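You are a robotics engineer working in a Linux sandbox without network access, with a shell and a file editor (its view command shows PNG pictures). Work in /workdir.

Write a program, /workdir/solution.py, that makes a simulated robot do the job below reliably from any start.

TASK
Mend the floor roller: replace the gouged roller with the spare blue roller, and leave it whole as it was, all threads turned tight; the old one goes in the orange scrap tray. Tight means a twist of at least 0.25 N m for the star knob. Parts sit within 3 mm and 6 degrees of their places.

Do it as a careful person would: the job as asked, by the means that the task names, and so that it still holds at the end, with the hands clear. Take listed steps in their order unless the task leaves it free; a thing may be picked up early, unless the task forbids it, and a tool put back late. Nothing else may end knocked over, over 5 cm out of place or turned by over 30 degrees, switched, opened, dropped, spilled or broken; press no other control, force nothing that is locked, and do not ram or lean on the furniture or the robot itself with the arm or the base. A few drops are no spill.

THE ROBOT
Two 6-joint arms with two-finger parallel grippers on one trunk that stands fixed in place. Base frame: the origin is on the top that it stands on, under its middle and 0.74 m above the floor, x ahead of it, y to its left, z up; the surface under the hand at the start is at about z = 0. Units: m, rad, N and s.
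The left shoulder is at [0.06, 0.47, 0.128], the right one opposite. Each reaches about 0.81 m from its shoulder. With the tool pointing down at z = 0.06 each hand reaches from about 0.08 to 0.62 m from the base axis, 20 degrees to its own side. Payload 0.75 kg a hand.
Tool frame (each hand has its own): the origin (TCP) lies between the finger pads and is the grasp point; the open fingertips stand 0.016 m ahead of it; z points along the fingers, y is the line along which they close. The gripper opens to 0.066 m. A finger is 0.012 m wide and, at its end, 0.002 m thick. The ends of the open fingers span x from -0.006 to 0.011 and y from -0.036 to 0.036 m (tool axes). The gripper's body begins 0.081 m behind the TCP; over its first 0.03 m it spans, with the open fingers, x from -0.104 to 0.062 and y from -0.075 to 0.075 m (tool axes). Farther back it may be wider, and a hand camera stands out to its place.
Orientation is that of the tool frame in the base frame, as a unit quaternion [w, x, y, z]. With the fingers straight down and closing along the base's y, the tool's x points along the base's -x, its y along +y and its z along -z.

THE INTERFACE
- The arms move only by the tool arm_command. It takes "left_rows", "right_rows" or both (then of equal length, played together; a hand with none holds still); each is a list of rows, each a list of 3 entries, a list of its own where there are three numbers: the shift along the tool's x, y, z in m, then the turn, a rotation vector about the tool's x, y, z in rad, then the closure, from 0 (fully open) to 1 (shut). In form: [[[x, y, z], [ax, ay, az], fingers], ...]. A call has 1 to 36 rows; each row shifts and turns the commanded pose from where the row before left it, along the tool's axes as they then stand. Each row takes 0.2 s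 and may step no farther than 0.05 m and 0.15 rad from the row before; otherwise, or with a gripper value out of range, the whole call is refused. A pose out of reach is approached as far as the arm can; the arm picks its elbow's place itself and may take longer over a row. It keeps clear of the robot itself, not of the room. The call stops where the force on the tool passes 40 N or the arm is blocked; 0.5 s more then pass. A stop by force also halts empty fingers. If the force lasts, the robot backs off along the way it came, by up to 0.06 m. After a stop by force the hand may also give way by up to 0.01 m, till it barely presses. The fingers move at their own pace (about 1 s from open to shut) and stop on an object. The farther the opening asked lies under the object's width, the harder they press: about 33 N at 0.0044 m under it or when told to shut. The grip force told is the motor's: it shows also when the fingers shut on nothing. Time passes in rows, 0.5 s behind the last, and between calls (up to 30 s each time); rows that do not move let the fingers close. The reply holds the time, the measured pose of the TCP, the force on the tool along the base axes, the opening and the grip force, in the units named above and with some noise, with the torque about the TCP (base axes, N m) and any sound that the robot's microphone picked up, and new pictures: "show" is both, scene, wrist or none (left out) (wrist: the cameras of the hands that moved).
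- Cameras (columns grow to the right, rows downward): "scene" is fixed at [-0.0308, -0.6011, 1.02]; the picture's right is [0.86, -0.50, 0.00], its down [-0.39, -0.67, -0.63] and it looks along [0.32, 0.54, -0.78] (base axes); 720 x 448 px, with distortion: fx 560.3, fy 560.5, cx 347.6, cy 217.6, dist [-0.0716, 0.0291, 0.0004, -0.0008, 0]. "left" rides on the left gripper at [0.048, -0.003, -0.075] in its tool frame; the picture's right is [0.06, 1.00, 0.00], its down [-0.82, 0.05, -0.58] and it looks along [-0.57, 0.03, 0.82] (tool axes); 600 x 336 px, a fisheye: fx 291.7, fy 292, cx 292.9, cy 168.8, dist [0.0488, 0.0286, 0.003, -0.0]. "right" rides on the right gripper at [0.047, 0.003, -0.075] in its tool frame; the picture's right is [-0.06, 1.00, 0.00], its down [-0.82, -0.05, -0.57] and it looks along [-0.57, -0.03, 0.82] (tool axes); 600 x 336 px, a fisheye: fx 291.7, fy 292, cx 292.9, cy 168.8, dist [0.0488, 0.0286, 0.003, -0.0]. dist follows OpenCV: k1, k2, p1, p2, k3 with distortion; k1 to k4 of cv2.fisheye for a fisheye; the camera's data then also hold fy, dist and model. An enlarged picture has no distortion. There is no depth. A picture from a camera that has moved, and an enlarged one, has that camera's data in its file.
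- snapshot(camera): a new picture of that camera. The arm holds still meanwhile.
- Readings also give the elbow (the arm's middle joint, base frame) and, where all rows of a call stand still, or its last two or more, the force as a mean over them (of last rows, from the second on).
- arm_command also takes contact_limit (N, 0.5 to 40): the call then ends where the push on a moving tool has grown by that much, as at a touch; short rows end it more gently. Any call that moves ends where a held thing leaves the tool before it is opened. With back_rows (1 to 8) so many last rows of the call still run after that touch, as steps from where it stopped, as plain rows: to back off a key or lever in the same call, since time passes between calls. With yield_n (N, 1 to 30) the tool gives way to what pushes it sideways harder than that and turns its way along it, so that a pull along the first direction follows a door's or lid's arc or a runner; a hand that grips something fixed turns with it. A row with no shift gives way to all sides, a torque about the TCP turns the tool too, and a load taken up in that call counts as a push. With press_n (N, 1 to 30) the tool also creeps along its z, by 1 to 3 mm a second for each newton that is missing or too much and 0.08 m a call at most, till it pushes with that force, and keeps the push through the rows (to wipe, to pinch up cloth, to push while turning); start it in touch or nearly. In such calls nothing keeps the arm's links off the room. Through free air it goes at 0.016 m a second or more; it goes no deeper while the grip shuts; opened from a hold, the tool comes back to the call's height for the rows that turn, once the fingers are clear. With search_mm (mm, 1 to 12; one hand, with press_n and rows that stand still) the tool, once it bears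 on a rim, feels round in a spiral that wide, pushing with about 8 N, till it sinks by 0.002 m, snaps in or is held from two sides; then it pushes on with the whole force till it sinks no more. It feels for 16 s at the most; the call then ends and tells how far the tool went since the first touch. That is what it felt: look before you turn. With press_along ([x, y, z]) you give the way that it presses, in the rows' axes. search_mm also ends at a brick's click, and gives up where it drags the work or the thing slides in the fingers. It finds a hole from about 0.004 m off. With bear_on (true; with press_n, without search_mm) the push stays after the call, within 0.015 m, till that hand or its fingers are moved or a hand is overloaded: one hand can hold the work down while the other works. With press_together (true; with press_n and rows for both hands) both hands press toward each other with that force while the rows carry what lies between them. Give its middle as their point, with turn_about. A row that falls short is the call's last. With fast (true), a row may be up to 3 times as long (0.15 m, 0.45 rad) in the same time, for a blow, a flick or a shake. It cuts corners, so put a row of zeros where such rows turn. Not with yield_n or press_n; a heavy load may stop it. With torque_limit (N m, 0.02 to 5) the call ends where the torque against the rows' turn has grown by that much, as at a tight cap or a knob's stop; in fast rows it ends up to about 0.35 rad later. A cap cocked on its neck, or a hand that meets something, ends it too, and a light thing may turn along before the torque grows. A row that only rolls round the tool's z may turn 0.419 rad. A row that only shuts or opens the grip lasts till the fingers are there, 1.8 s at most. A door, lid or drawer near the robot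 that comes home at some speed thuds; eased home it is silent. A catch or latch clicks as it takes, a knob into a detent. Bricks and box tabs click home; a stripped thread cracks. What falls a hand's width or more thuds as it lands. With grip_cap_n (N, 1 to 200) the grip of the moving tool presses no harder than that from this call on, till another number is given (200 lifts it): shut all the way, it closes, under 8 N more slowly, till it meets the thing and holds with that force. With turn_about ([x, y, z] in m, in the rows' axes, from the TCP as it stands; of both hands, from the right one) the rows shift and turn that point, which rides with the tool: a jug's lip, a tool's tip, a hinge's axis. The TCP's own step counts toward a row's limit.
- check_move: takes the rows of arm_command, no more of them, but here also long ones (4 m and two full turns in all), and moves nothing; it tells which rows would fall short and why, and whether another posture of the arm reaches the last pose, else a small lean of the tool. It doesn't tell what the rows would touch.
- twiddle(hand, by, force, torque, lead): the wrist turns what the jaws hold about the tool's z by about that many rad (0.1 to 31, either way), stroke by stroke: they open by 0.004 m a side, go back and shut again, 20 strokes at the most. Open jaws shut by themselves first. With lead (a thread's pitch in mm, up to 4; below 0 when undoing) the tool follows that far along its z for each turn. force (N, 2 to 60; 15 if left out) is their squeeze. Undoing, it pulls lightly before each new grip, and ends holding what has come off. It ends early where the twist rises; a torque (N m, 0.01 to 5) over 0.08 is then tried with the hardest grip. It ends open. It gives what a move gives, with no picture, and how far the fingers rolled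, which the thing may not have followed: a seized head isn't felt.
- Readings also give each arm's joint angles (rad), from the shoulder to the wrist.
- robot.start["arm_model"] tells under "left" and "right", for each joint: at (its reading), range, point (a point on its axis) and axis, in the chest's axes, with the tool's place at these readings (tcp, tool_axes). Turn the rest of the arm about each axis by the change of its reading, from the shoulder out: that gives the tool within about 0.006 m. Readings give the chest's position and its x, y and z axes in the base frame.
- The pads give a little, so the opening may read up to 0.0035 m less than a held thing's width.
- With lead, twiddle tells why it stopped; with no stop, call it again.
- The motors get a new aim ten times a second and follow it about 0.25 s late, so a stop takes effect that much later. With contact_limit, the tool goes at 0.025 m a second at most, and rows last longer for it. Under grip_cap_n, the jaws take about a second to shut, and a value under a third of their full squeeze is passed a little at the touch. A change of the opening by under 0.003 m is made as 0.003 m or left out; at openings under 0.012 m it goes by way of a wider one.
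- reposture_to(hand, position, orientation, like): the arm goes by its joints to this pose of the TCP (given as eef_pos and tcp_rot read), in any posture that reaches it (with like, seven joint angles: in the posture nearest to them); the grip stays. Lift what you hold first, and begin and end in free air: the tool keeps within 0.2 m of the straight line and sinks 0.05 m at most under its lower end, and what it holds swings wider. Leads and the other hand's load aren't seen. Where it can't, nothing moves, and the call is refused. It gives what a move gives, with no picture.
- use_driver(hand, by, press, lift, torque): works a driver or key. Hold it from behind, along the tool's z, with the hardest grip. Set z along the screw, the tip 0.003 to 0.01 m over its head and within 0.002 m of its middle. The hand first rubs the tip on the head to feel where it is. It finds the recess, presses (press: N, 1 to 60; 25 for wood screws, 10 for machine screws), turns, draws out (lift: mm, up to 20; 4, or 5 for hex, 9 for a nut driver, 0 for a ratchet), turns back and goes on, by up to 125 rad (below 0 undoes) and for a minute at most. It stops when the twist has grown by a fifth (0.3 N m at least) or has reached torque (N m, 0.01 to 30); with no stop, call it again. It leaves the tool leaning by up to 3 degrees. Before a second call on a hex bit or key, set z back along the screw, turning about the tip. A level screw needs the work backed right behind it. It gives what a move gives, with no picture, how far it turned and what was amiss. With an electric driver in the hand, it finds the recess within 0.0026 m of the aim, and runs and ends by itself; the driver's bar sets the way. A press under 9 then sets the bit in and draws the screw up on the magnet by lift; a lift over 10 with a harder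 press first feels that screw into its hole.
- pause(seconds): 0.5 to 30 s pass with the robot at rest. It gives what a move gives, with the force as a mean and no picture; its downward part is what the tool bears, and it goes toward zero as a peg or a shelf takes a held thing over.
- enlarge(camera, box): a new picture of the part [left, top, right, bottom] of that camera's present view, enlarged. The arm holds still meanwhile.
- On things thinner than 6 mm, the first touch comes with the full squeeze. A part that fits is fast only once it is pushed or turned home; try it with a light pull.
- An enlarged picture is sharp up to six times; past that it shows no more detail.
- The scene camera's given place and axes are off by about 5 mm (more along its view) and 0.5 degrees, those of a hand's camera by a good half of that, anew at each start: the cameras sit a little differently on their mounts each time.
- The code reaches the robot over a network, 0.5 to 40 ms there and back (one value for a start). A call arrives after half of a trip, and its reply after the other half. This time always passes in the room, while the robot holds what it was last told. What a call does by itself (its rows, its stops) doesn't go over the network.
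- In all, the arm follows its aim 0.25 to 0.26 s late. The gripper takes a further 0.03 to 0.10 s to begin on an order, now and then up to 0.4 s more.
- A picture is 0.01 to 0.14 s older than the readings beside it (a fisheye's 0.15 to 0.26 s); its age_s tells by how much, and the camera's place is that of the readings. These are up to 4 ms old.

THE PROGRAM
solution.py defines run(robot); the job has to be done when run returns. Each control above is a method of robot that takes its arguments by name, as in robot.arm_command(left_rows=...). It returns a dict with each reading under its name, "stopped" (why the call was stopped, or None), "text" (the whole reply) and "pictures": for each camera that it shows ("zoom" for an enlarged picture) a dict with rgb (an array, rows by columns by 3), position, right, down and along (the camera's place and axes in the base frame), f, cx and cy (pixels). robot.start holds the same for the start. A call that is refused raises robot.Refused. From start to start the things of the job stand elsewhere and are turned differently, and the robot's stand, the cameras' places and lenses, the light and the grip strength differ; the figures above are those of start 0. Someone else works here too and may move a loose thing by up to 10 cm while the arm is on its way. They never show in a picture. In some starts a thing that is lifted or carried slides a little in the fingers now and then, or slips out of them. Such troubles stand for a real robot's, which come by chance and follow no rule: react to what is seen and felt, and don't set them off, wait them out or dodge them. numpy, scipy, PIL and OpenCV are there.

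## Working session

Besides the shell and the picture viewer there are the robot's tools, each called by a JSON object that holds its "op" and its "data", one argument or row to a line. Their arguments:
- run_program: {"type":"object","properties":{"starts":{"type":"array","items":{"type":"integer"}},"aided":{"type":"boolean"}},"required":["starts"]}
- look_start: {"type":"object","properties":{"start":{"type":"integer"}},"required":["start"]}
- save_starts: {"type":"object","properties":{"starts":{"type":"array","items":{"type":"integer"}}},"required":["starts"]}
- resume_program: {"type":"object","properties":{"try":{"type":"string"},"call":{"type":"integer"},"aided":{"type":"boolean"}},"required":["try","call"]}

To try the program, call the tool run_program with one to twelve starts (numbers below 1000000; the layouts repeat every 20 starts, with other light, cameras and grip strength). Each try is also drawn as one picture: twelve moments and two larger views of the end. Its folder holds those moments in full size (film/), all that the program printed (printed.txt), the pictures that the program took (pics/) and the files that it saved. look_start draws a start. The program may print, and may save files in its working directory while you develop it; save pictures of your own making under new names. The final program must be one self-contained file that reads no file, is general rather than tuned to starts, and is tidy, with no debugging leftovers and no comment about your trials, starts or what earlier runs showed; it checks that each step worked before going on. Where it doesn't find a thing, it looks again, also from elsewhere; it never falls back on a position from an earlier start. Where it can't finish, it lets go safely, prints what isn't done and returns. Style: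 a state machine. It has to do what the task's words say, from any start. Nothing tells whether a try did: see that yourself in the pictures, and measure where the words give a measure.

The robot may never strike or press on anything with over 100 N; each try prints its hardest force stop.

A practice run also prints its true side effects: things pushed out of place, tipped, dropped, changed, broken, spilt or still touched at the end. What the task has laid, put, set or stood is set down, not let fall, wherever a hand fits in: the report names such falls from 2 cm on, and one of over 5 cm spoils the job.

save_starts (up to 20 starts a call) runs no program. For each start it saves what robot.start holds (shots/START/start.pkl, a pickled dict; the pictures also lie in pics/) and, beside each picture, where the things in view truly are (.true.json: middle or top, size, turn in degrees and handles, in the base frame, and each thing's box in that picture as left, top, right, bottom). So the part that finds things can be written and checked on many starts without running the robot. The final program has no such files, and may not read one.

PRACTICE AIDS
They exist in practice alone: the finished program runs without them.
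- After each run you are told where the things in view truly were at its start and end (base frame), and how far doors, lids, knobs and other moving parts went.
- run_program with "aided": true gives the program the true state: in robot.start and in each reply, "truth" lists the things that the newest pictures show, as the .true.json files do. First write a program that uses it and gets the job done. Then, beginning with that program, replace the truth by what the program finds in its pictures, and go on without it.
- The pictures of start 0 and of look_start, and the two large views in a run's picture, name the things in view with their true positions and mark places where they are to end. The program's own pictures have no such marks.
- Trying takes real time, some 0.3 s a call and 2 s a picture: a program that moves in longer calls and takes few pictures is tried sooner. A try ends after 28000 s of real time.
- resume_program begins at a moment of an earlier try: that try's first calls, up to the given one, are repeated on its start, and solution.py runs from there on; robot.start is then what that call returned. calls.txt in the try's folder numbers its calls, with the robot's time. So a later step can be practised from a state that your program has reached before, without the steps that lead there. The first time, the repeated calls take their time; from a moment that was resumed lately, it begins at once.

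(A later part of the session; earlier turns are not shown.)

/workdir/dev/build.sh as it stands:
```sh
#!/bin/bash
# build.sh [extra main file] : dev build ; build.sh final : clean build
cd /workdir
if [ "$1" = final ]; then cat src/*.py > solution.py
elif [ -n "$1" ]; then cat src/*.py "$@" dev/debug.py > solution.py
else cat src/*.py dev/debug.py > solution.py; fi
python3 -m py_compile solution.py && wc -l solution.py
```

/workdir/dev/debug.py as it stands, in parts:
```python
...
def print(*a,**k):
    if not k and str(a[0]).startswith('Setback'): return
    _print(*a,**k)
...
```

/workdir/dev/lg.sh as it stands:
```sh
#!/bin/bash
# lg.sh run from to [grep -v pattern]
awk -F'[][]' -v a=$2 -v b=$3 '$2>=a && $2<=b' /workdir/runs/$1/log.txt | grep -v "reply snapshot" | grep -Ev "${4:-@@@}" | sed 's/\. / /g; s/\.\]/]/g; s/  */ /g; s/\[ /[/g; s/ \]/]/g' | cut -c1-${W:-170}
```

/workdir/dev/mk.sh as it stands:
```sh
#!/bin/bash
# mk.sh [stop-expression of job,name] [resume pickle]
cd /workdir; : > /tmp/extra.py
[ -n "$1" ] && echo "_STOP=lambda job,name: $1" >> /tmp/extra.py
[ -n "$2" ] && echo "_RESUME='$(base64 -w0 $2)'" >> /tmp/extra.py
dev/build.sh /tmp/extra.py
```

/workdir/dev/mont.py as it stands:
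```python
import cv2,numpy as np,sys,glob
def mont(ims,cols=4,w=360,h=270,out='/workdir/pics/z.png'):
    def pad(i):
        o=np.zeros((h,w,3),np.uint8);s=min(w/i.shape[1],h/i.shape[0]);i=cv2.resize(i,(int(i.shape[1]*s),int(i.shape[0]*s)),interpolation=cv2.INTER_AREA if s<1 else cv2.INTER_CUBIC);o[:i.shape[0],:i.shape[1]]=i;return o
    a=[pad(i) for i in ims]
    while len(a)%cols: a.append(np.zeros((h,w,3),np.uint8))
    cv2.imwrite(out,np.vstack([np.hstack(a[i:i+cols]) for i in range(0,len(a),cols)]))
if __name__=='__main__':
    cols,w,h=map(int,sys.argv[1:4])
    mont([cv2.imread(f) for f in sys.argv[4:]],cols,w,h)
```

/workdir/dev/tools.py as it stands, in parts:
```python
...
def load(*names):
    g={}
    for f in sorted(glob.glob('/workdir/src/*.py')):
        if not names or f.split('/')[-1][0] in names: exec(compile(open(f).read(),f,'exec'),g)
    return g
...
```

View /workdir/runs/037_start332/film.png

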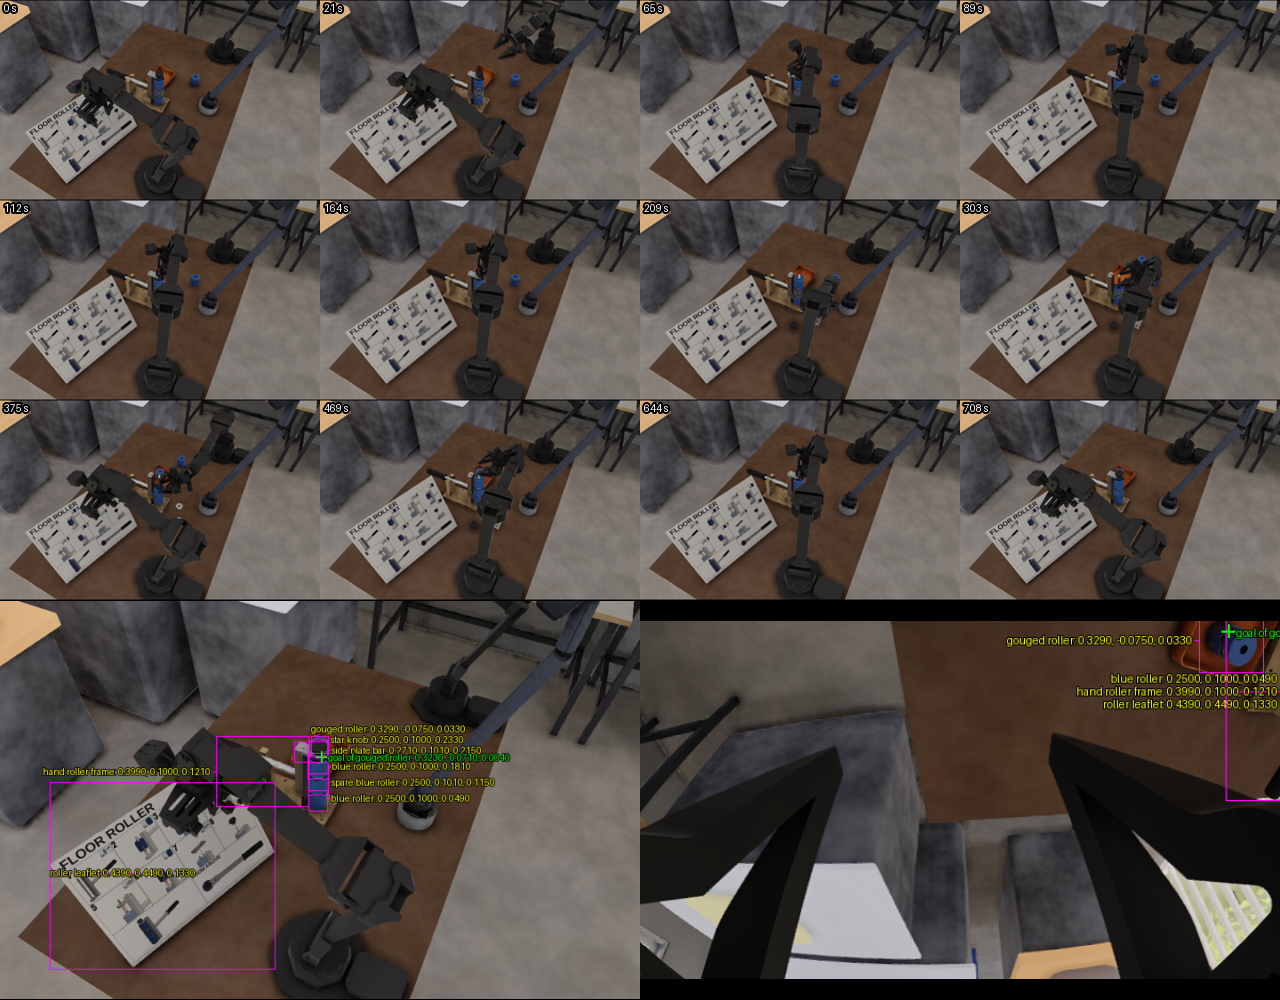

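```bash
cd /workdir
P=runs/037_start332/pics && python3 dev/mont.py 4 400 400 $P/255_zoom.png $P/259_zoom.png $P/271_zoom.png $P/272_zoom.png; sed -n 235,262p runs/037_start332/calls.txt | tr '\n' ';'; dev/mk.sh "job.setbacks>1 or (name=='thread_on' and job.part is job.site.roller)"
```

```text
235 455.4 s arm_command;236 456.1 s arm_command;237 456.9 s arm_command;238 458.2 s arm_command;239 459.3 s arm_command;240 460.7 s arm_command;241 462.2 s arm_command;242 463.1 s arm_command;243 464.3 s arm_command;244 466.4 s arm_command;245 466.4 s enlarge;246 467.3 s enlarge;247 468.8 s reposture_to;248 474.2 s arm_command;249 474.3 s enlarge;250 475.9 s arm_command;251 477.1 s arm_command;252 478.2 s arm_command;253 479.5 s arm_command;254 480.3 s reposture_to;255 488.1 s arm_command;256 488.2 s enlarge;257 488.4 s enlarge;258 490.4 s arm_command;259 491.4 s arm_command;260 492.7 s arm_command;261 494.1 s arm_command;262 494.8 s arm_command;2286 solution.py
```

{"op": "run_program", "data": {
  "starts": [330,332]
}}

```text
start 330: the program ran to its end; ended at 456 s after 242 calls; force stops 0; side effects: jr roller2 is still touched; picture: runs/038_start330/film.png
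truly, at the start (base frame, m): blue roller middle [0.2, 0.1, 0.049], turned -90.0 degrees; nylon spacer middle [0.2, 0.1, 0.082], turned -90.0 degrees; spare blue roller middle [0.205, -0.027, 0.029], turned -39.0 degrees; nylon spacer middle [0.2, 0.1, 0.148], turned -90.0 degrees; blue roller middle [0.2, 0.1, 0.181], turned -90.0 degrees; side plate bar middle [0.221, 0.1, 0.215], turned -90.0 degrees; star knob middle [0.2, 0.1, 0.233], turned -90.0 degrees; gouged roller middle [0.2, 0.1, 0.115], turned -90.0 degrees; scrap top [0.3, -0.17, 0.004], turned -90.0 degrees; roller leaflet middle [0.384, 0.392, 0.133], turned -107.0 degrees; hand roller frame middle [0.35, 0.1, 0.121], turned -90.0 degrees; orange scrap tray middle [0.3, -0.17, 0.015], turned -90.0 degrees
truly, at the end (base frame, m): blue roller middle [0.2, 0.101, 0.049], turned -90.0 degrees; nylon spacer middle [0.2, 0.101, 0.082], turned -90.0 degrees; spare blue roller middle [0.2, 0.1, 0.115], turned -28.0 degrees; nylon spacer middle [0.2, 0.101, 0.148], turned -92.0 degrees; blue roller middle [0.2, 0.101, 0.271], turned -100.0 degrees; side plate bar middle [0.148, 0.233, 0.004], turned -121.0 degrees; star knob middle [0.067, 0.15, 0.014], turned -111.0 degrees; gouged roller middle [0.302, -0.177, 0.033], turned -128.0 degrees; scrap top [0.3, -0.17, 0.004], turned -90.0 degrees; hand roller frame middle [0.349, 0.1, 0.121], turned -90.0 degrees; orange scrap tray middle [0.3, -0.17, 0.015], turned -90.0 degrees; roller leaflet middle [0.384, 0.392, 0.133], turned -107.0 degrees
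dev stop at thread_on
real 494 s, calls 242

start 332: the program ran to its end; ended at 449 s after 232 calls; force stops 0; side effects: jr roller2 is still touched; picture: runs/038_start332/film.png
truly, at the start (base frame, m): blue roller middle [0.25, 0.1, 0.049], turned -90.0 degrees; nylon spacer middle [0.25, 0.1, 0.082], turned -90.0 degrees; spare blue roller middle [0.129, -0.132, 0.029], turned -153.0 degrees; nylon spacer middle [0.25, 0.1, 0.148], turned -90.0 degrees; blue roller middle [0.25, 0.1, 0.181], turned -90.0 degrees; side plate bar middle [0.271, 0.1, 0.215], turned -90.0 degrees; star knob middle [0.25, 0.1, 0.233], turned -90.0 degrees; gouged roller middle [0.25, 0.1, 0.115], turned -90.0 degrees; scrap top [0.323, -0.071, 0.004], turned 81.0 degrees; roller leaflet middle [0.439, 0.449, 0.133], turned -108.0 degrees; hand roller frame middle [0.4, 0.1, 0.121], turned -90.0 degrees
truly, at the end (base frame, m): blue roller middle [0.25, 0.1, 0.049], turned -90.0 degrees; spare blue roller middle [0.25, 0.101, 0.115], turned -163.0 degrees; nylon spacer middle [0.25, 0.1, 0.148], turned -100.0 degrees; blue roller middle [0.249, 0.1, 0.27], turned -40.0 degrees; side plate bar middle [0.104, 0.173, 0.004], turned 0.0 degrees; star knob middle [0.205, 0.243, 0.014], turned -83.0 degrees; gouged roller middle [0.329, -0.076, 0.033], turned -126.0 degrees; scrap top [0.323, -0.071, 0.004], turned 81.0 degrees; hand roller frame middle [0.399, 0.1, 0.121], turned -90.0 degrees; orange scrap tray middle [0.323, -0.071, 0.015], turned 81.0 degrees
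dev stop at thread_on
real 490 s, calls 232
```

View /workdir/pics/z.png

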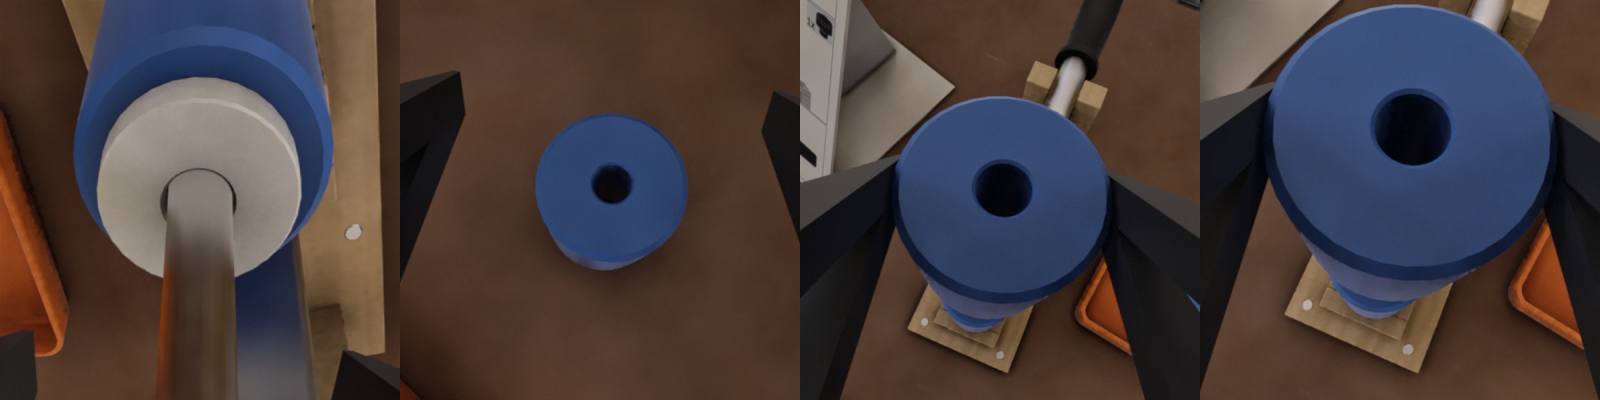

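```bash
cd /workdir && W=190 dev/lg.sh 038_start332 215 240 | tail -30; grep -E "take|== plan" runs/038_start332/log.txt | cut -c1-150; sed -n 218,236p runs/037_start332/calls.txt | tr '\n' ';'; echo; sed -n 218,236p runs/038_start332/calls.txt | tr '\n' ';'
```

```text
[216] release l 4 t 424 [247 106 208] miss [0.1 0.5 0.7] [-0.3 -0.1 0.2] lead [-1 -21 -21 -0 6 -5] F [0 -1 -6] Mz -0.05 t6 0.00 w 46.2 g 0
[216] == check spacer -> axle left t 424 cpu 23
[217] fit 47 jig score 0.64 n 614 moved [0.4 -0.3 -0.4] [-0.1 -0 0.2]
[217] fit 48 jig score 0.64 n 617 moved [0.1 -0.1 -0] [-0 -0 0]
[217] chi2 2
[218] fit 49 SPACER score 0.88 n 219 moved [-0.1 -0.1 -0.2] [0.1 0.2 0]
[218] seated spacer 0.88 [-0.1 -0.1 143.8] tilt [0.1 -0.2] yaw -20
[218] == plan outer roller -> axle left t 424 cpu 24
[218] take [0.2607 -0.2339 0.0021] -60 put [0 0 0.152] 20 left tipped 0.0 
[218] == find outer roller -> axle left t 424 cpu 24
[219] sync True dt 1.9 moved [0 -0 -1 0 -1 0] None
[221] travel l 37 t 435 [256 -227 119] miss [-0.9 0 -1.2] [-0 -0 -0.1] lead [2 -40 -9 -5 1 4] F [7 -31 0] Mz 0.05 t6 0.07 w 66.0 g 0
[222] fit 50 ROLLER score 0.81 n 185 moved [0.7 -2.7 -0.4] [0 0.1 -0]
[222] == grasp outer roller -> axle left t 435 cpu 25
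[223] grasp l 6 t 437 [255 -229 55] miss [0.2 0.3 -2] [0.2 -0.1 -0.1] lead [3 -8 -2 -7 -4 10] F [1 -5 3] Mz 0.08 t6 0.08 w 66.0 g 0
[224] grasp l 1 t 438 [254 -228 56] miss [-0.4 0.6 -1.8] [0.1 -0.2 0.1] lead [0 -43 -8 5 -2 -5] F [6 -29 -5] Mz 0.12 t6 0.09 w 66.0 g 0
[225] grasp l 1 t 438 [255 -229 60] miss [-0.1 -0.4 2.9] [-0.3 0 0.2] lead [-0 -39 -20 3 -2 -9] F [3 -8 -5] Mz 0.08 t6 0.06 w 66.0 g 0
[226] grasp l 3 t 440 [254 -228 47] miss [-1.1 1.3 -2.8] [0.2 -0.2 -0.1] lead [-4 -3 -18 13 4 -14] F [-2 11 2] Mz -0.06 t6 0.10 w 66.0 g 0
[227] grasp l 1 t 441 [253 -227 44] lead [-4 -6 -16 6 -3 -10] F [-4 18 2] Mz -0.13 t6 0.02 w 48.8 g 33
[227] hold [3.1 -0.1 5.6] [-0.2 -0.6 -0]
[227] == lift outer roller -> axle left t 441 cpu 25
[228] lift l 4 t 442 [254 -226 75] miss [0.7 0.5 0.7] [-0.3 0.1 0.4] held [9.6 -342 31.5] lead [-1 -43 -30 7 5 -15] F [0 -2 -8] Mz -0.09 t6 -0.05 w 48.8 g 33
[228] == bring outer roller -> axle left t 442 cpu 25
[229] sync True dt 0.8 moved [0 -0 -3 -0 2 0] None
[230] travel l 18 t 448 [237 102 285] miss [-0.5 -0.4 0.2] [-0.2 -0.1 -0] held [-0.4 -0.5 242.2] lead [1 -28 -3 -5 0 2] F [1 -13 3] Mz 0.19 t6 0.00 w 48.8 g 33
[231] fit 51 ROLLER score 0.60 n 263 moved [-0.4 0.2 -0.9] [0.4 0.3 -0]
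[232] fit 52 jig score 0.81 n 164 moved [0.7 -0.5 1.8] [-0.2 -0.2 -0.1]
[232] chi2 4
[232] hold [2.7 0 4.8] [0.2 -0.2 -0]
[232] == thread_on outer roller -> axle left t 448 cpu 25
[3]    reply snapshot None None ['taken']
[7]    reply snapshot None None ['taken']
[10]    reply snapshot None None ['taken']
[23]    reply snapshot None None ['taken']
[26]    reply snapshot None None ['taken']
[31] == plan star knob -> table left t 49 cpu 7
[31]    take [0.    0.    0.219] -30 put [0.2  0.25 0.  ] -30 left tipped 0.0 
[88] == plan side plate -> table left t 186 cpu 11
[88]    take [0.    0.    0.211] 0 put [0.1   0.159 0.   ] 90 left tipped 0.0 
[103] == plan outer roller -> table left t 214 cpu 12
[105]    take [0.    0.    0.152] 30 put [ 0.26  -0.235  0.   ] 0 right tipped 0.0 
[121] == plan spacer -> table right t 256 cpu 15
[124]    take [0.    0.    0.144] -20 put [0.135 0.085 0.   ] -60 left tipped 0.0 
[141] == plan gouged roller -> tray left t 293 cpu 17
[141]    take [0.    0.    0.086] 20 put [ 0.3267 -0.0675  0.004 ] -15 left tipped 0.0 
[151]    reply snapshot None None ['taken']
[160]    reply snapshot None None ['taken']
[161]    reply snapshot None None ['taken']
[161] == plan spare roller -> axle left t 325 cpu 19
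[164]    take [ 0.13  -0.125  0.   ] 40 put [0.    0.    0.086] 30 right tipped 0.0 
[191] == plan spacer -> axle right t 379 cpu 21
[194]    take [0.1368 0.0815 0.0009] -50 put [0.    0.    0.144] -20 left tipped 0.0 
[218] == plan outer roller -> axle left t 424 cpu 24
[218]    take [ 0.2607 -0.2339  0.0021] -60 put [0.    0.    0.152] 20 left tipped 0.0 
218 436.0 s arm_command;219 437.1 s arm_command;220 437.1 s enlarge;221 439.1 s arm_command;222 439.9 s arm_command;223 440.8 s arm_command;224 442.4 s arm_command;225 443.8 s arm_command;226 444.5 s reposture_to;227 446.4 s arm_command;228 447.4 s arm_command;229 448.2 s reposture_to;230 452.4 s arm_command;231 452.4 s enlarge;232 452.7 s enlarge;233 453.8 s arm_command;234 454.7 s arm_command;235 455.4 s arm_command;236 456.1 s arm_command;
218 424.6 s enlarge;219 425.8 s reposture_to;220 433.7 s arm_command;221 434.8 s arm_command;222 434.9 s enlarge;223 436.8 s arm_command;224 437.5 s arm_command;225 438.2 s arm_command;226 439.6 s arm_command;227 441.2 s arm_command;228 442.5 s arm_command;229 443.3 s reposture_to;230 448.3 s arm_command;231 448.3 s enlarge;232 448.6 s enlarge;
```

```bash
cd /workdir && cat src/c_kinematics.py src/e_arm.py
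```

```text
# ---------------------------------------------------------------- the arm's joints

class Chain:
    """An arm's six joints: base turn, shoulder, elbow, forearm roll, wrist bend, hand roll."""

    def __init__(self, start, name):
        model = start['arm_model'][name]
        point = np.array(model['point']) + start['chest position']
        self.side = 1 if point[1, 1] > 0 else -1
        self.shoulder = point[1]
        self.limits = np.array(model['range'])[[0, 1, 3, 4, 5, 6]]
        self.upper = float(np.linalg.norm(point[3] - point[1]))
        self.fore = float(np.linalg.norm(point[5] - point[3]))
        self.hand = float(np.linalg.norm(np.array(model['tcp']) + start['chest position'] - point[5]))
        self.crook = math.acos((point[3, 2] - point[1, 2]) / self.upper) * self._leaning(point, model) - model['at'][1]

    @staticmethod
    def _leaning(point, model):
        return np.sign(np.cross(model['axis'][1], UP) @ (point[3] - point[1]))

    def frames(self, q):
        """Tool pose, and a point on and the direction of each joint's axis."""
        def about_y(a):
            return np.array([[math.cos(a), 0, math.sin(a)], [0, 1, 0], [-math.sin(a), 0, math.cos(a)]])

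        def about_z(a):
            return np.array([[math.cos(a), -math.sin(a), 0], [math.sin(a), math.cos(a), 0], [0, 0, 1]])

        turn = about_z(-self.side * q[0])
        elbow = self.shoulder + self.upper * (turn @ about_y(q[1] + self.crook))[:, 2]
        forearm = turn @ about_y(q[1] + q[2]) @ about_z(-self.side * q[3])
        wrist = elbow + self.fore * forearm[:, 2]
        tool = forearm @ about_y(q[4]) @ about_z(-self.side * q[5])
        points = np.array([self.shoulder, self.shoulder, elbow, wrist, wrist, wrist])
        axes = np.array([-self.side * UP, turn[:, 1], turn[:, 1], -self.side * forearm[:, 2], forearm[:, 1],
                         -self.side * tool[:, 2]])
        return pose(wrist + self.hand * tool[:, 2], tool), points, axes

    def forward(self, q):
        return self.frames(q)[0]

    def jacobian(self, q):
        """Twist of the tool, in its own axes, by each joint."""
        tool, points, axes = self.frames(q)
        return np.vstack([(np.cross(axes, tool[:3, 3] - points) @ tool[:3, :3]).T, (axes @ tool[:3, :3]).T])

    def solve(self, tool, near=None):
        """Joint angles with the elbow up and the wrist bent forward; None where the pose is too far off."""
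        way = tool[:3, 3] - self.hand * tool[:3, 2] - self.shoulder
        span = np.linalg.norm(way)
        if not 0.05 < span < self.upper + self.fore:
            return None
        base = -self.side * math.atan2(way[1], way[0])
        lift = math.acos((self.upper ** 2 + span ** 2 - self.fore ** 2) / (2 * self.upper * span))
        bend = math.pi - math.acos((self.upper ** 2 + self.fore ** 2 - span ** 2) / (2 * self.upper * self.fore))
        q = np.array([base, math.acos(way[2] / span) - lift - self.crook, bend + self.crook, 0, 0, 0])
        rest = self.forward(q)[:3, :3].T @ tool[:3, :3]
        q[3] = -self.side * math.atan2(rest[1, 2], rest[0, 2])
        q[4] = math.acos(np.clip(rest[2, 2], -1, 1))
        q[5] = -self.side * math.atan2(rest[2, 1], -rest[2, 0])
        if near is not None:
            q[3::2] = near[3::2] + wrap(q[3::2] - near[3::2])
        return q

    def room(self, q):
        """How far (rad) a posture is from the joints' ends and from a nearly straight elbow or wrist."""
        return min((q - self.limits[:, 0]).min(), (self.limits[:, 1] - q).min(), q[2] - self.crook - 0.25, q[4] - 0.1)


# ---------------------------------------------------------------- an arm

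OPEN = 0.066


class Setback(Exception):
    """A step did not work out; the job is taken up again from a fresh look."""


def tool_axes(heading, tilt):
    """The tool leaning by `tilt` from straight down toward `heading`, with its camera on the upper side."""
    z = np.array([math.sin(tilt) * math.cos(heading), math.sin(tilt) * math.sin(heading), -math.cos(tilt)])
    y = np.array([math.sin(heading), -math.cos(heading), 0.0])
    return np.column_stack([np.cross(y, z), y, z])


def line(a, b, step, turn=0.1, about=(0, 0, 0)):
    """Poses from a (left out) to b, along which the tool's point `about` goes straight."""
    begin, end = carry(a, about), carry(b, about)
    twist = spin_vector(a[:3, :3].T @ b[:3, :3])
    count = max(1, math.ceil(max(np.linalg.norm(end - begin) / step, np.linalg.norm(twist) / turn)))
    return [pose(begin + (end - begin) * s, a[:3, :3] @ spin(twist * s)) @ pose(-np.asarray(about, float))
            for s in np.arange(1, count + 1) / count]


class Friction:
    """The lead that each joint's aim needs, against the joint's sag and past its friction. Both grow with the
    weight that the joint bears; a Kalman filter for each joint refines the figures."""

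    # For each joint, in mrad: sag, sag by the arm's lever, sag by a roller's lever, friction, friction by the lever.
    USUAL = np.array([[0.0, 0, 0, 2.6, 0], [1.1, -50, -4, 2.6, 30], [1.9, -36, -8, 1.5, 22],
                      [0.0, -41, -15, 2.6, 0], [0.0, -16, -20, 3.4, 0], [0.0, 0, 0, 2.9, 0]])
    DOUBT = np.array([1.5, 5, 4, 1.0, 4])
    SCATTER = (2.5, 3.0, 4.5, 4.0, 4.0, 5.0)
    SHARES = np.array([[0, 0, 0], [0.25, 0.55, 0.2], [0, 0.75, 0.25], [0, 0, 1], [0, 0, 1], [0, 0, 0]])

    def __init__(self, chain):
        self.chain = chain
        self.figures = self.USUAL.copy()
        self.covariance = np.tile(np.diag(self.DOUBT ** 2), (6, 1, 1))

    def terms(self, q, way, laden):
        tool, points, axes = self.chain.frames(q)
        weights = np.array([points[2], points[3], tool[:3, 3]])
        levers = np.cross(weights - points[:, None], axes[:, None]) @ UP
        lever = np.sum(levers * self.SHARES, axis=1)
        return np.column_stack([np.ones(6), lever, laden * levers[:, 2], way, way * np.abs(lever)])

    def lead(self, q, way, laden):
        return np.sum(self.terms(q, np.broadcast_to(way, 6), laden) * self.figures, axis=1) * 1e-3

    def learn(self, q, way, laden, lead):
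        surprises = np.clip((lead - self.lead(q, way, laden)) * 1e3, -10, 10)
        for joint, terms in enumerate(self.terms(q, way, laden)):
            if way[joint]:
                covariance = self.covariance[joint]
                covariance[0, 0] += 0.2
                gain = covariance @ terms / (terms @ covariance @ terms + self.SCATTER[joint] ** 2)
                self.figures[joint] += gain * surprises[joint]
                covariance -= np.outer(gain, terms @ covariance)


class Arm:
    """Drives one arm to true poses, allowing for the errors of its readings and for the friction of its joints.

    `errors` holds the joints' zero errors, their passing play, and a twist of the camera on its mount."""

    PLAY = np.array([0.08, 0.1, 0.1, 0.2, 0.15, 0.2]) * DEG

    def __init__(self, robot, name):
        self.robot, self.name = robot, name
        self.chain = Chain(robot.start, name)
        self.take(robot.start)
        self.command = self.read.copy()
        self.aim = self.q.copy()
        self.friction, self.way, self.in_step = Friction(self.chain), np.zeros(6), False
        self.width = OPEN
        self.load, self.hold = None, None
        self.lens = View(robot.start['pictures'][name])
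        self.told_mount = inverse(self.read) @ self.lens.told
        self.errors = np.zeros(18)
        self.seen_at = self.q.copy()

    def take(self, reply):
        w, x, y, z = reply[self.name + '_tcp_rot']
        self.read = pose(reply[self.name + '_eef_pos'], Rotation.from_quat([x, y, z, w]).as_matrix())
        q = np.array(reply[self.name + '_joint angles'])[[0, 1, 3, 4, 5, 6]]
        weight = np.array([10.0, 10, 10, 1, 1, 1])
        slopes = self.chain.jacobian(q) * weight[:, None]
        miss = difference(self.chain.forward(q), self.read) * weight
        self.q = q + np.linalg.solve(slopes.T @ slopes + np.eye(6), slopes.T @ miss)
        self.opening = reply[self.name + '_opening']
        self.squeeze = reply[self.name + '_gripper_force']
        self.force = np.array(reply[self.name + '_contact_force'])
        self.moment = np.array(reply[self.name + '_moment'])
        self.reply = reply

    @property
    def offsets(self):
        return self.errors[:6] + self.errors[6:12]

    @property
    def tool(self):
        return self.chain.forward(self.q + self.offsets)

    @property
    def mount(self):
        return self.told_mount @ nudge(self.errors[12:])

    @property
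    def camera(self):
        return self.tool @ self.mount

    @property
    def laden(self):
        return bool(self.load) and self.load.kind.shape is ROLLER

    def posture(self, tool, near=None):
        """The joint readings at which the tool truly has this pose."""
        q = self.chain.solve(tool, near)
        return None if q is None else q - self.offsets

    def play(self, aims, rest=0, **options):
        """Sends joint aims as rows, where a number in their place sets the fingers' opening."""
        rows, still = [], [0.0, 0.0, 0.0]
        for aim in aims:
            if np.isscalar(aim):
                self.width = float(np.clip(aim, 0, OPEN))
                rows.append([still, still, 1 - self.width / OPEN])
                continue
            for target in line(self.command, self.chain.forward(aim), 0.045, 0.4 if options.get('fast') else 0.145):
                step = difference(self.command, target).round(4)
                rows.append([step[:3].tolist(), step[3:].tolist(), 1 - self.width / OPEN])
                self.command = self.command @ nudge(step)
            self.aim = aim
        rows += [[still, still, 1 - self.width / OPEN]] * rest
        self.in_step &= not options.get('fast')
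        for first in range(0, len(rows), 36):
            self.take(self.robot.arm_command(**{self.name + '_rows': rows[first:first + 36]}, **options))
            if self.reply['stopped'] or 'out of reach' in self.reply['text']:
                self.aim, self.command, self.in_step = self.q.copy(), self.read.copy(), False
                return self.reply['stopped'] or 'out of reach'
        return None

    def reposture(self, q):
        """Goes to a posture by the robot's own means, which leaves the commanded pose exactly known."""
        aim = q + self.friction.lead(q, 0, self.laden)
        command = self.chain.forward(aim)
        x, y, z, w = Rotation.from_matrix(command[:3, :3]).as_quat()
        self.take(self.robot.reposture_to(hand=self.name, position=command[:3, 3].tolist(), orientation=[w, x, y, z],
                                          like=np.insert(aim, 2, 0).tolist()))
        self.in_step = not self.reply['stopped']
        self.aim, self.command = (aim, command) if self.in_step else (self.q.copy(), self.read.copy())

    def get_in_step(self):
        """Stops and fast rows leave the commanded pose unsure; this settles it anew where the arm stands."""
        with contextlib.suppress(self.robot.Refused):
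            self.reposture(self.q)

    def drive(self, postures, rest=0, **options):
        """Goes through postures, with each joint's aim ahead of it by the lead that overcomes its friction."""
        aims, last, lead = [], self.q, self.aim - self.q
        self.way = np.zeros(6)
        for q in postures:
            if not np.isscalar(q):
                going = np.abs(q - last) > 0.0006
                self.way = np.where(going, np.sign(q - last), self.way)
                last = np.where(going, q, last)
                back, forth = (self.friction.lead(last, way, self.laden) for way in (-1, 1))
                lead = np.where(going, np.where(self.way > 0, forth, back), np.clip(lead, back, forth))
            aims.append(q if np.isscalar(q) else last + lead)
        return self.play(aims, rest, **options)

    def postures(self, poses):
        """Postures for tool poses; finger openings among them are passed on."""
        out, last = [], self.q
        for item in poses:
            if not np.isscalar(item):
                item = last = self.posture(item, last)
                if last is None or self.chain.room(last) < 0.02:
                    raise Setback('a pose is out of the %s arm\'s reach' % self.name)
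            out.append(item)
        return out

    def follow(self, postures, rest=0, free=True, **options):
        """Drives through postures where nothing should stop the arm; in `free` air, it learns the joints' friction."""
        stopped = self.drive(postures, rest, **options)
        if stopped:
            raise Setback('the %s arm was stopped: %s' % (self.name, stopped))
        if free and self.in_step:
            self.friction.learn(self.q, self.way, self.laden, self.aim - self.q)

    def move(self, target, step=0.02, turn=0.1, rest=0, free=True, **options):
        """Moves the tool straight to a pose."""
        self.follow(self.postures(line(self.tool, target, step, turn)), rest, free, **options)

    def settle(self, target, within=1.1 * MM, point=(0, 0, 0), tries=3, free=True):
        """Corrects the pose in small steps until the tool's `point` is where the target has it."""
        for _ in range(tries):
            miss = difference(self.tool @ pose(point), target @ pose(point))
            askew = np.linalg.norm(miss[3:]) > 0.6 * DEG
            if np.linalg.norm(miss[:3]) < within and not askew:
                break
            slopes = adjoint(pose(-np.asarray(point, float))) @ self.chain.jacobian(self.q + self.offsets)
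            weight = np.array([1, 1, 1, 0.1, 0.1, 0.1])
            best = None
            for joints in ([0, 1, 2, 3, 4, 5],) if askew else ([0], [1], [2], [0, 1], [0, 2], [1, 2], [0, 1, 2]):
                weight[3:] = 0.1 if askew else 0.0
                step = np.zeros(6)
                rows = slopes[:, joints] * weight[:, None]
                step[joints] = np.linalg.solve(rows.T @ rows + 1e-5 * np.eye(len(joints)), rows.T @ (miss * weight))
                cost = np.linalg.norm((miss - slopes @ step) * weight) + 0.15 * MM * len(joints)
                if best is None or cost < best[0]:
                    best = cost, step
            self.follow([self.q + best[1]], free=free)

    def grip(self, width, **options):
        """Sets the fingers' opening."""
        self.play([width], **options)


# ---------------------------------------------------------------- what is known of arms and jig

class Calibration:
    """A Kalman filter over both arms' errors and the jig's place (x, y, z, yaw)."""

    ZERO_ERRORS = np.array([1.0, 0.6, 0.7, 2.5, 2.0, 2.0]) * DEG

    def __init__(self, arms):
        self.arms = arms
        self.place = np.zeros(4)
        arm = np.concatenate([self.ZERO_ERRORS, Arm.PLAY, [2.2 * MM] * 3, [0.2 * DEG] * 3])
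        self.covariance = np.diag(np.concatenate([arm, arm, [0.02, 0.02, 1 * MM, 5 * DEG]]) ** 2)

    @property
    def jig(self):
        return placed(*self.place)

    def state(self):
        return np.concatenate([arm.errors for arm in self.arms] + [self.place])

    def adopt(self, state):
        self.arms[0].errors, self.arms[1].errors, self.place = np.split(state.copy(), [18, 36])

    def age(self, arm):
        """The joints' play changes as the arm moves."""
        keep = math.exp(-0.05 - np.linalg.norm(arm.q - arm.seen_at) / 0.6)
        part = np.arange(6, 12) + 18 * self.arms.index(arm)
        arm.errors[6:12] *= keep
        self.covariance[part] *= keep
        self.covariance[:, part] *= keep
        self.covariance[part, part] += (1 - keep ** 2) * Arm.PLAY ** 2
        arm.seen_at = arm.q.copy()

    def slopes(self, predict):
        """A predicted frame, and its twist by each number of the state."""
        state, frame, out = self.state(), predict(), np.zeros((6, 40))
        for index in range(40):
            self.adopt(state + 1e-6 * (np.arange(40) == index))
            out[:, index] = difference(frame, predict()) / 1e-6
        self.adopt(state)
        return frame, out

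    def expect(self, predict):
        frame, slopes = self.slopes(predict)
        return frame, slopes @ self.covariance @ slopes.T

    def update(self, arm, predict, fit, floor):
        """Takes a fit in; where that belies what was known, the arm's joints are doubted anew."""
        noise = np.linalg.inv(fit.information + np.eye(6)) + floor
        before, joints = self.state(), np.arange(6) + 18 * self.arms.index(arm)
        frame, slopes = self.slopes(predict)
        surprise = difference(frame, fit.frame)
        for share in (0.03, 0.1, 0.3, 1):
            if surprise @ np.linalg.solve(slopes @ self.covariance @ slopes.T + noise, surprise) > 40:
                self.covariance[joints, joints] += (share * self.ZERO_ERRORS) ** 2
        for _ in range(3):
            frame, slopes = self.slopes(predict)
            gain = self.covariance @ slopes.T @ np.linalg.inv(slopes @ self.covariance @ slopes.T + noise)
            self.adopt(before + gain @ (difference(frame, fit.frame) + slopes @ (self.state() - before)))
        self.covariance -= gain @ slopes @ self.covariance
        self.covariance = (self.covariance + self.covariance.T) / 2
```

```bash
cd /workdir && cat src/f_table.py; sed -n 296,336p src/j_job.py; cat dev/tools.py | head -40; sed -n 150,200p dev/debug.py
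```

```text
# ---------------------------------------------------------------- the table from above

CELL = 0.005
GRID = np.stack(np.meshgrid(np.arange(-0.2, 0.7, CELL), np.arange(-0.7, 0.7, CELL), indexing='ij'), axis=-1)
MIDDLE = (np.abs(GRID[..., 0] - 0.2) < 0.25) & (np.abs(GRID[..., 1]) < 0.35)
OUTSKIRTS = (np.abs(GRID[..., 0] - 0.21) > 0.39) | (np.abs(GRID[..., 1]) > 0.6)    # where the room may begin
TALL = 0.27    # the height allowed for what stands on the table and cannot be seen past


def cell_of(points):
    index = np.round((np.asarray(points)[..., :2] - GRID[0, 0]) / CELL).astype(int)
    return tuple(np.moveaxis(np.clip(index, 0, np.array(GRID.shape[:2]) - 1), -1, 0))


def footprint(outline, frame, margin=0.0, cells=GRID):
    """The cells under an outline: a rounded rectangle, given as least x, greatest x, half width and radius."""
    x, y = np.moveaxis((cells - frame[:2, 3]) @ spin(UP * yaw_of(frame))[:2, :2], -1, 0)
    low, high, half, radius = outline
    return np.hypot(x - np.clip(x, low, high), y - np.clip(y, -half, half)) <= radius + margin + 1e-6


def stamp(outline, yaw=0.0, margin=0.0):
    return footprint(outline, placed(0, 0, 0, yaw), margin, np.moveaxis(np.mgrid[-22:23, -22:23], 0, -1) * CELL)


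def mean_under(layer, kernel):
    return cv2.filter2D(layer.astype(np.float32), -1, (kernel / kernel.sum()).astype(np.float32),
                        borderType=cv2.BORDER_CONSTANT)


def peaks(score, floor, apart):
    """Places of the highest scores above a floor, the best first."""
    score = score.copy()
    while score.max() > floor:
        place = GRID[np.unravel_index(score.argmax(), score.shape)]
        yield place
        score[np.linalg.norm(GRID - place, axis=-1) < apart] = floor


class Overview:
    """A picture whose pixels are sorted by material, by how they differ from the cells `plain` of the table.

    `camera` is a function that gives the camera's pose; `covers` lists (shape, frame in the camera's axes, margin)
    for what rides with the camera."""

    def __init__(self, view, camera, plain, covers=()):
        self.view, self.camera = view, camera
        pixels = np.stack(np.meshgrid(*(np.arange(0, n, 4) for n in view.size)), axis=-1)
        far = view.rays(pixels).reshape(-1, 3) * 0.3
        clear = np.ones(len(far), bool)
        for shape, frame, margin in covers:
            back = inverse(frame)
            for solid in shape:
                clear &= ~solid.hides(back[:3, 3], carry(back, far), margin)
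        self.clear = cv2.resize(clear.reshape(pixels.shape[:2]).astype(np.uint8), tuple(view.size.tolist()))
        where, seen = self.pixels(0.0)
        table = np.median(view.log[where][seen & plain], axis=0) if (seen & plain).any() else 0.0
        red, green, blue = np.moveaxis(view.log - table, -1, 0)
        self.masks = {'bare': (np.abs(red - blue) < 0.2) & (np.abs(red - green) < 0.1) & (green > -0.6) & (green < 0.3),
                      'blue': (blue - red > 0.75) & (blue - green > 0.35),
                      'orange': (red - blue > 0.4) & (red - green > 0.15),
                      'grey': np.abs(blue - red - 0.6) < 0.4}

    def pixels(self, points):
        """The pixels of points, or of the grid's cells at a height, and which of them are in sight."""
        if np.isscalar(points):
            points = np.concatenate([GRID, np.full(GRID.shape[:2] + (1,), points)], axis=-1)
        local = carry(inverse(self.camera()), points)
        u, v = np.moveaxis(np.round(self.view.project(local)).astype(int), -1, 0)
        where = np.clip(v, 0, self.view.size[1] - 1), np.clip(u, 0, self.view.size[0] - 1)
        return where, (where[0] == v) & (where[1] == u) & (local[..., 2] > 0.02) & (self.clear[where] > 0)

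    def shows(self, material, points):
        """Which of the points, or of the grid's cells at a height, lie in line with the material."""
        where, seen = self.pixels(points)
        return self.masks[material][where] & seen

    def blocked(self, obstacles, height):
        """The cells of the grid that, at this height, lie behind an obstacle."""
        eye = self.camera()[:3, 3]
        slope = (eye[:2] - GRID) / (eye[2] - height)
        return np.any([obstacles.away[..., level][cell_of(GRID + slope * (z - height))] < 0.012
                       for level, z in enumerate(obstacles.LEVELS) if max(height + 0.005, 0.025) < z < eye[2]], axis=0)


def bare_table(views, height=0.0):
    return np.any([view.shows('bare', height) for view in views], axis=0)


def stack_likeness(view):
    """From -1 to 1, how much each cell looks like the foot of the column of rollers."""
    rollers = [sum(view.shows('blue', z) * 1.0 - view.shows('bare', z) for z in heights) / 3
               for heights in ((0.025, 0.05, 0.075), (0.16, 0.185, 0.21))]
    return np.min([mean_under(roller, stamp((0, 0, 0, 0.02))) for roller in rollers], axis=0)


def find_stacks(views):
    """Likely places of the column of rollers, by views whose aim may be off by some centimetres."""
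    scores = [stack_likeness(view) for view in views]
    slack = stamp((0, 0, 0, 0.03)).astype(np.uint8)
    return list(peaks(sum(cv2.dilate(score, slack) + 0.2 * score for score in scores), 0.3, 0.07))[:3]


def find_tray(views, least=0.35):
    """The tray's frame; None unless at `least` that share of it shows."""
    orange = np.clip(sum(view.shows('orange', 0.02) * 1.0 - view.shows('bare', 0.02) for view in views), -1, 1)
    best = least, None
    for yaw in np.arange(0, 180, 7.5) * DEG:
        score = mean_under(orange, stamp(TRAY, yaw))
        if score.max() > best[0]:
            best = score.max(), placed(*GRID[score > score.max() - 0.02].mean(axis=0), 0, yaw)
    return best[1]


def find_loose(views, kind, obstacles, free):
    """Likely places, on the `free` cells, of the middle of a loose part; the likeliest first."""
    height, score = kind.height * 0.55, 0
    inner, around = stamp((0, 0, 0, min(kind.radius, 0.03))), stamp((0, 0, 0, 0.07)) & ~stamp((0, 0, 0, 0.055))
    for view in views:
        in_sight = view.pixels(height)[1] & ~view.blocked(obstacles, height)
        shown = view.shows(kind.material, height) & in_sight
        outside = mean_under(shown, around) / (mean_under(in_sight, around) + 0.01)
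        score += np.maximum(mean_under(shown, inner) - 2 * outside, 0)
        free = free & (mean_under(view.shows('bare', height), stamp((0, 0, 0, 0.025))) < 0.97)
    return list(itertools.islice(peaks(score * free, 0.15, 0.05), 4))


def relief(views):
    """How high each cell may be built up: to the first height at which some view sees the bare table past it."""
    heights, closed = np.zeros(GRID.shape[:2]), np.ones(GRID.shape[:2], bool)
    for z in np.arange(0, TALL - 0.01, 0.03):
        closed &= ~bare_table(views, z)
        heights[closed] = z + 0.03
    return cv2.morphologyEx(heights, cv2.MORPH_OPEN, np.ones((3, 3), np.uint8))
        site, arm, part = self.site, self.arm, self.part
        tool = site.spot(part) @ self.grip
        self.failed.append(tool)
        arm.move(shifted(tool, UP * 0.008), 0.012)
        arm.settle(shifted(tool, UP * 0.008), 1.5 * MM, tries=2)
        arm.move(tool, 0.004, free=False)
        if np.linalg.norm(arm.tool[:3, 3] - tool[:3, 3]) > 0.004:
            raise Setback('the fingers do not get round the %s' % part.name)
        arm.grip(0.0)
        if not self.holding(part.kind):
            raise Setback('the fingers have not caught the %s' % part.name)
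        self.failed.clear()
        if part is site.knob and part.where == 'axle':
            return self.screw if self.goal == 'axle' else self.unscrew
        self.take_up(site.spot(part))
        return self.lift

    def take_up(self, frame):
        """Notes that the part is in the hand, which has drawn it to the middle between the fingers."""
        arm, part = self.arm, self.part
        part.kind, righting = part.kind.righted
        arm.load, arm.hold = part, inverse(arm.tool) @ frame @ righting
        arm.hold[1, 3] -= carry(arm.hold, part.kind.middle)[1]
        part.where, part.frame = 'hand', frame

    def over_axle(self):
        return np.linalg.norm((inverse(self.site.jig) @ self.arm.tool @ self.arm.hold)[:2, 3]) < 0.015

    def lift(self):
        """Takes the part up; one that sticks on the axle would drag the frame along, so it is put back and let go."""
        arm, kind, on_axle = self.arm, self.part.kind, self.over_axle()
        rise = max(CLEAR + 0.003 - self.held_height(), 0.005) if on_axle else 0.03
        way_up = climb(arm, arm.tool, arm.tool[2, 3] + rise, 0.012)
        arm.follow(way_up)
        if on_axle and self.held_height() < CLEAR - 0.004:
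            arm.follow(way_up[::-1] + [kind.opening], free=False)
        if not self.holding(kind):
            raise Setback('the %s has not come up' % self.part.name)
        return self.check_tray if self.goal == 'tray' else self.bring

    # ------------------------------------------------------------ states: putting a part
import sys,pickle,glob,json,time
sys.path.insert(0,'/workdir/dev')
from mont import mont
def load(*names):
    g={}
    for f in sorted(glob.glob('/workdir/src/*.py')):
        if not names or f.split('/')[-1][0] in names: exec(compile(open(f).read(),f,'exec'),g)
    return g
def pic(path):
    import cv2
    d=json.load(open(path[:-4]+'.json'));d['rgb']=cv2.imread(path)[:,:,::-1];return d
    side=np.vstack([ring(0.025,z) for z in np.linspace(0.01,0.05,9)]);f=inverse(arm.camera)@frame
    side=side[np.sum(unit(inverse(f)[:3,3]-side)*unit(side*[1,1,0]),axis=1)>0.2]
    if len(side): r,_,b=view.sample(view.project(carry(f,side))).T;log('   caught: side',len(side),'clean %.2f'%np.mean(b-r>0.2))
    return _ml(site,arm,view,part,frame)
Workplace.marked_like=_m
_cl=Workplace.coloured_like
def _c(site,wide,part,kind,frame):
    inner=(carry(frame@kind.lie,kind.corners)+carry(frame,kind.middle))/2;w,seen=wide.pixels(inner);L=wide.view.log
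    tw,ts=wide.pixels(0.0);d=np.median(L[w],axis=0)-np.median(L[tw][ts&MIDDLE],axis=0)
    log('   colour',part.name,kind.tipped,'share %.2f seen %.2f b-r %.2f'%(wide.shows(kind.material,inner).mean(),seen.mean(),d[2]-d[0]))
    return _cl(site,wide,part,kind,frame)
Workplace.coloured_like=_c
_tip=Workplace.tray_in_place
def _t(site,arm):
    _dump(_JOB[0],'tray');r=_tip(site,arm);t=_LAST_TRAY[0];log('   tray in place',r,None if t is None else ((t[:2,3]-site.tray[:2,3])*1e3).round(0));return r
_LAST_TRAY=[None];_ft=find_tray
def find_tray(*a): _LAST_TRAY[0]=_ft(*a);return _LAST_TRAY[0]
Workplace.tray_in_place=_t
_sit=Workplace.stands_in_tray
def _s2(site,arm,part):
    view, round_it = site.overview(arm), carry(part.frame, ring(part.kind.radius + 0.01, 0))
    log('   in tray: orange',view.shows('orange', round_it).sum(),'bare',view.shows('bare', round_it).sum());return _sit(site,arm,part)
Workplace.stands_in_tray=_s2
_caught=Workplace.sight_caught
def _ca(site,arm,part):
    r=_caught(site,arm,part)
    if r: log('   caught',(part.frame[:3,3]*1e3).round(0),'lean %.0f'%(np.hypot(*part.frame[:2,2])/DEG))
    return r
Workplace.sight_caught=_ca
_STOP=globals().get('_STOP');_RESUME=globals().get('_RESUME')
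def run(robot):
    t=_time.time();robot=_Spy(robot)
    try:
        if _RESUME:
            import base64;job,name=_load(base64.b64decode(_RESUME),robot)
        else: job,name=Job(robot),'begin'
        _JOB[:]=[job];job.run(getattr(job,name))
    except Exception as e:
        import traceback; log(traceback.format_exc()); print('CRASH',repr(e)[:200],[(f.name,f.lineno) for f in traceback.extract_tb(e.__traceback__)][-3:])
    finally: print('real %.0f s, calls %d'%(_time.time()-t,_CALLS[0]))
```

```bash
cd /workdir && cat > dev/span.py <<'E'
import re,glob,numpy as np,pickle
from tools import load
g=load('a','b','c');start=pickle.load(open(sorted(glob.glob('shots/*/start.pkl'))[0],'rb'));ch=g['Chain'](start,'left')
print(ch.upper,ch.fore,ch.crook)
rows=[]
for d in glob.glob('runs/02[278]_*')+glob.glob('runs/03[458]_*'):
    try: L=open(d+'/log.txt').read();Fr=open(d+'/fric.txt').read()
    except: continue
    F={}
    for m in re.finditer(r'^\[(\d+)\]\s+(\w+) ([lr]) \d+ t .*F \[([^\]]*)\]',L,re.M):
        F[int(m[1])]=(np.linalg.norm([float(x) for x in m[4].split()]),m[2])
    for l in Fr.split('\n'):
        v=l.split()
        if len(v)>10 and int(v[2]) in F:
            q=np.array(v[4:10],float);rows.append((q[2]-ch.crook,F[int(v[2])][0],int(v[1]),d,F[int(v[2])][1]))
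b=np.array([r[0] for r in rows]);f=np.array([r[1] for r in rows])
for lo in np.arange(0.2,2.6,0.1):
    s=(b>=lo)&(b<lo+0.1)
    if s.any(): print('%.1f span %.3f n %4d runs %2d  median %.0f  p95 %.0f max %.0f'%(lo,np.sqrt(ch.upper**2+ch.fore**2+2*ch.upper*ch.fore*np.cos(lo)),s.sum(),len({r[3] for r,k in zip(rows,s) if k}),np.median(f[s]),np.percentile(f[s],95),f[s].max()))
import collections
print(collections.Counter((r[3][5:],r[4]) for r in rows if r[0]<0.9).most_common(30))
E
dev/py dev/span.py
```

```text
0.3059108039935824 0.2999757823558429 0.19599962768973656
0.3 span 0.599 n    4 runs  4  median 19  p95 24 max 24
0.4 span 0.594 n   16 runs  8  median 20  p95 31 max 32
0.5 span 0.587 n   27 runs 13  median 18  p95 28 max 30
0.6 span 0.579 n   84 runs 26  median 21  p95 26 max 27
0.7 span 0.569 n  166 runs 37  median 19  p95 24 max 26
0.8 span 0.558 n  216 runs 31  median 16  p95 21 max 23
0.9 span 0.546 n  208 runs 37  median 14  p95 19 max 20
1.0 span 0.532 n  248 runs 39  median 12  p95 18 max 19
1.1 span 0.517 n  274 runs 43  median 12  p95 16 max 19
1.2 span 0.500 n  299 runs 40  median 11  p95 15 max 16
1.3 span 0.482 n  586 runs 47  median 9  p95 14 max 15
1.4 span 0.463 n  176 runs 30  median 6  p95 13 max 14
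1.5 span 0.443 n   58 runs 24  median 5  p95 11 max 15
1.6 span 0.422 n  127 runs 46  median 7  p95 9 max 12
1.7 span 0.400 n  180 runs 38  median 5  p95 10 max 12
1.8 span 0.377 n  184 runs 33  median 5  p95 9 max 12
1.9 span 0.352 n  173 runs 29  median 5  p95 9 max 12
2.0 span 0.327 n  190 runs 34  median 5  p95 9 max 13
2.1 span 0.302 n  167 runs 34  median 5  p95 9 max 12
2.2 span 0.275 n   84 runs 29  median 5  p95 9 max 10
2.3 span 0.248 n  117 runs 24  median 6  p95 8 max 9
2.4 span 0.220 n   65 runs 19  median 5  p95 9 max 10
[(('022_start124', 'hover'), 21), (('027_start224', 'hover'), 14), (('028_start271', 'hover'), 13), (('022_start124', 'travel'), 11), (('027_start224', 'travel'), 11), (('022_start111', 'hover'), 10), (('022_start150', 'hover'), 9), (('028_start265', 'hover'), 8), (('022_start124', 'thread_on'), 8), (('028_start271', 'thread_on'), 8), (('038_start330', 'travel'), 8), (('022_start128', 'hover'), 7), (('027_start224', 'thread_on'), 7), (('022_start111', 'travel'), 7), (('028_start265', 'travel'), 6), (('027_start230', 'travel'), 6), (('022_start124', 'grasp'), 6), (('028_start290', 'hover'), 6), (('028_start271', 'travel'), 6), (('027_start250', 'travel'), 6), (('028_start272', 'hover'), 5), (('028_start262', 'travel'), 5), (('027_start230', 'hover'), 5), (('027_start227', 'travel'), 5), (('027_start227', 'hover'), 5), (('022_start146', 'hover'), 5), (('022_start150', 'travel'), 5), (('027_start228', 'hover'), 5), (('028_start270', 'hover'), 5), (('027_start226', 'hover'), 5)]
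```

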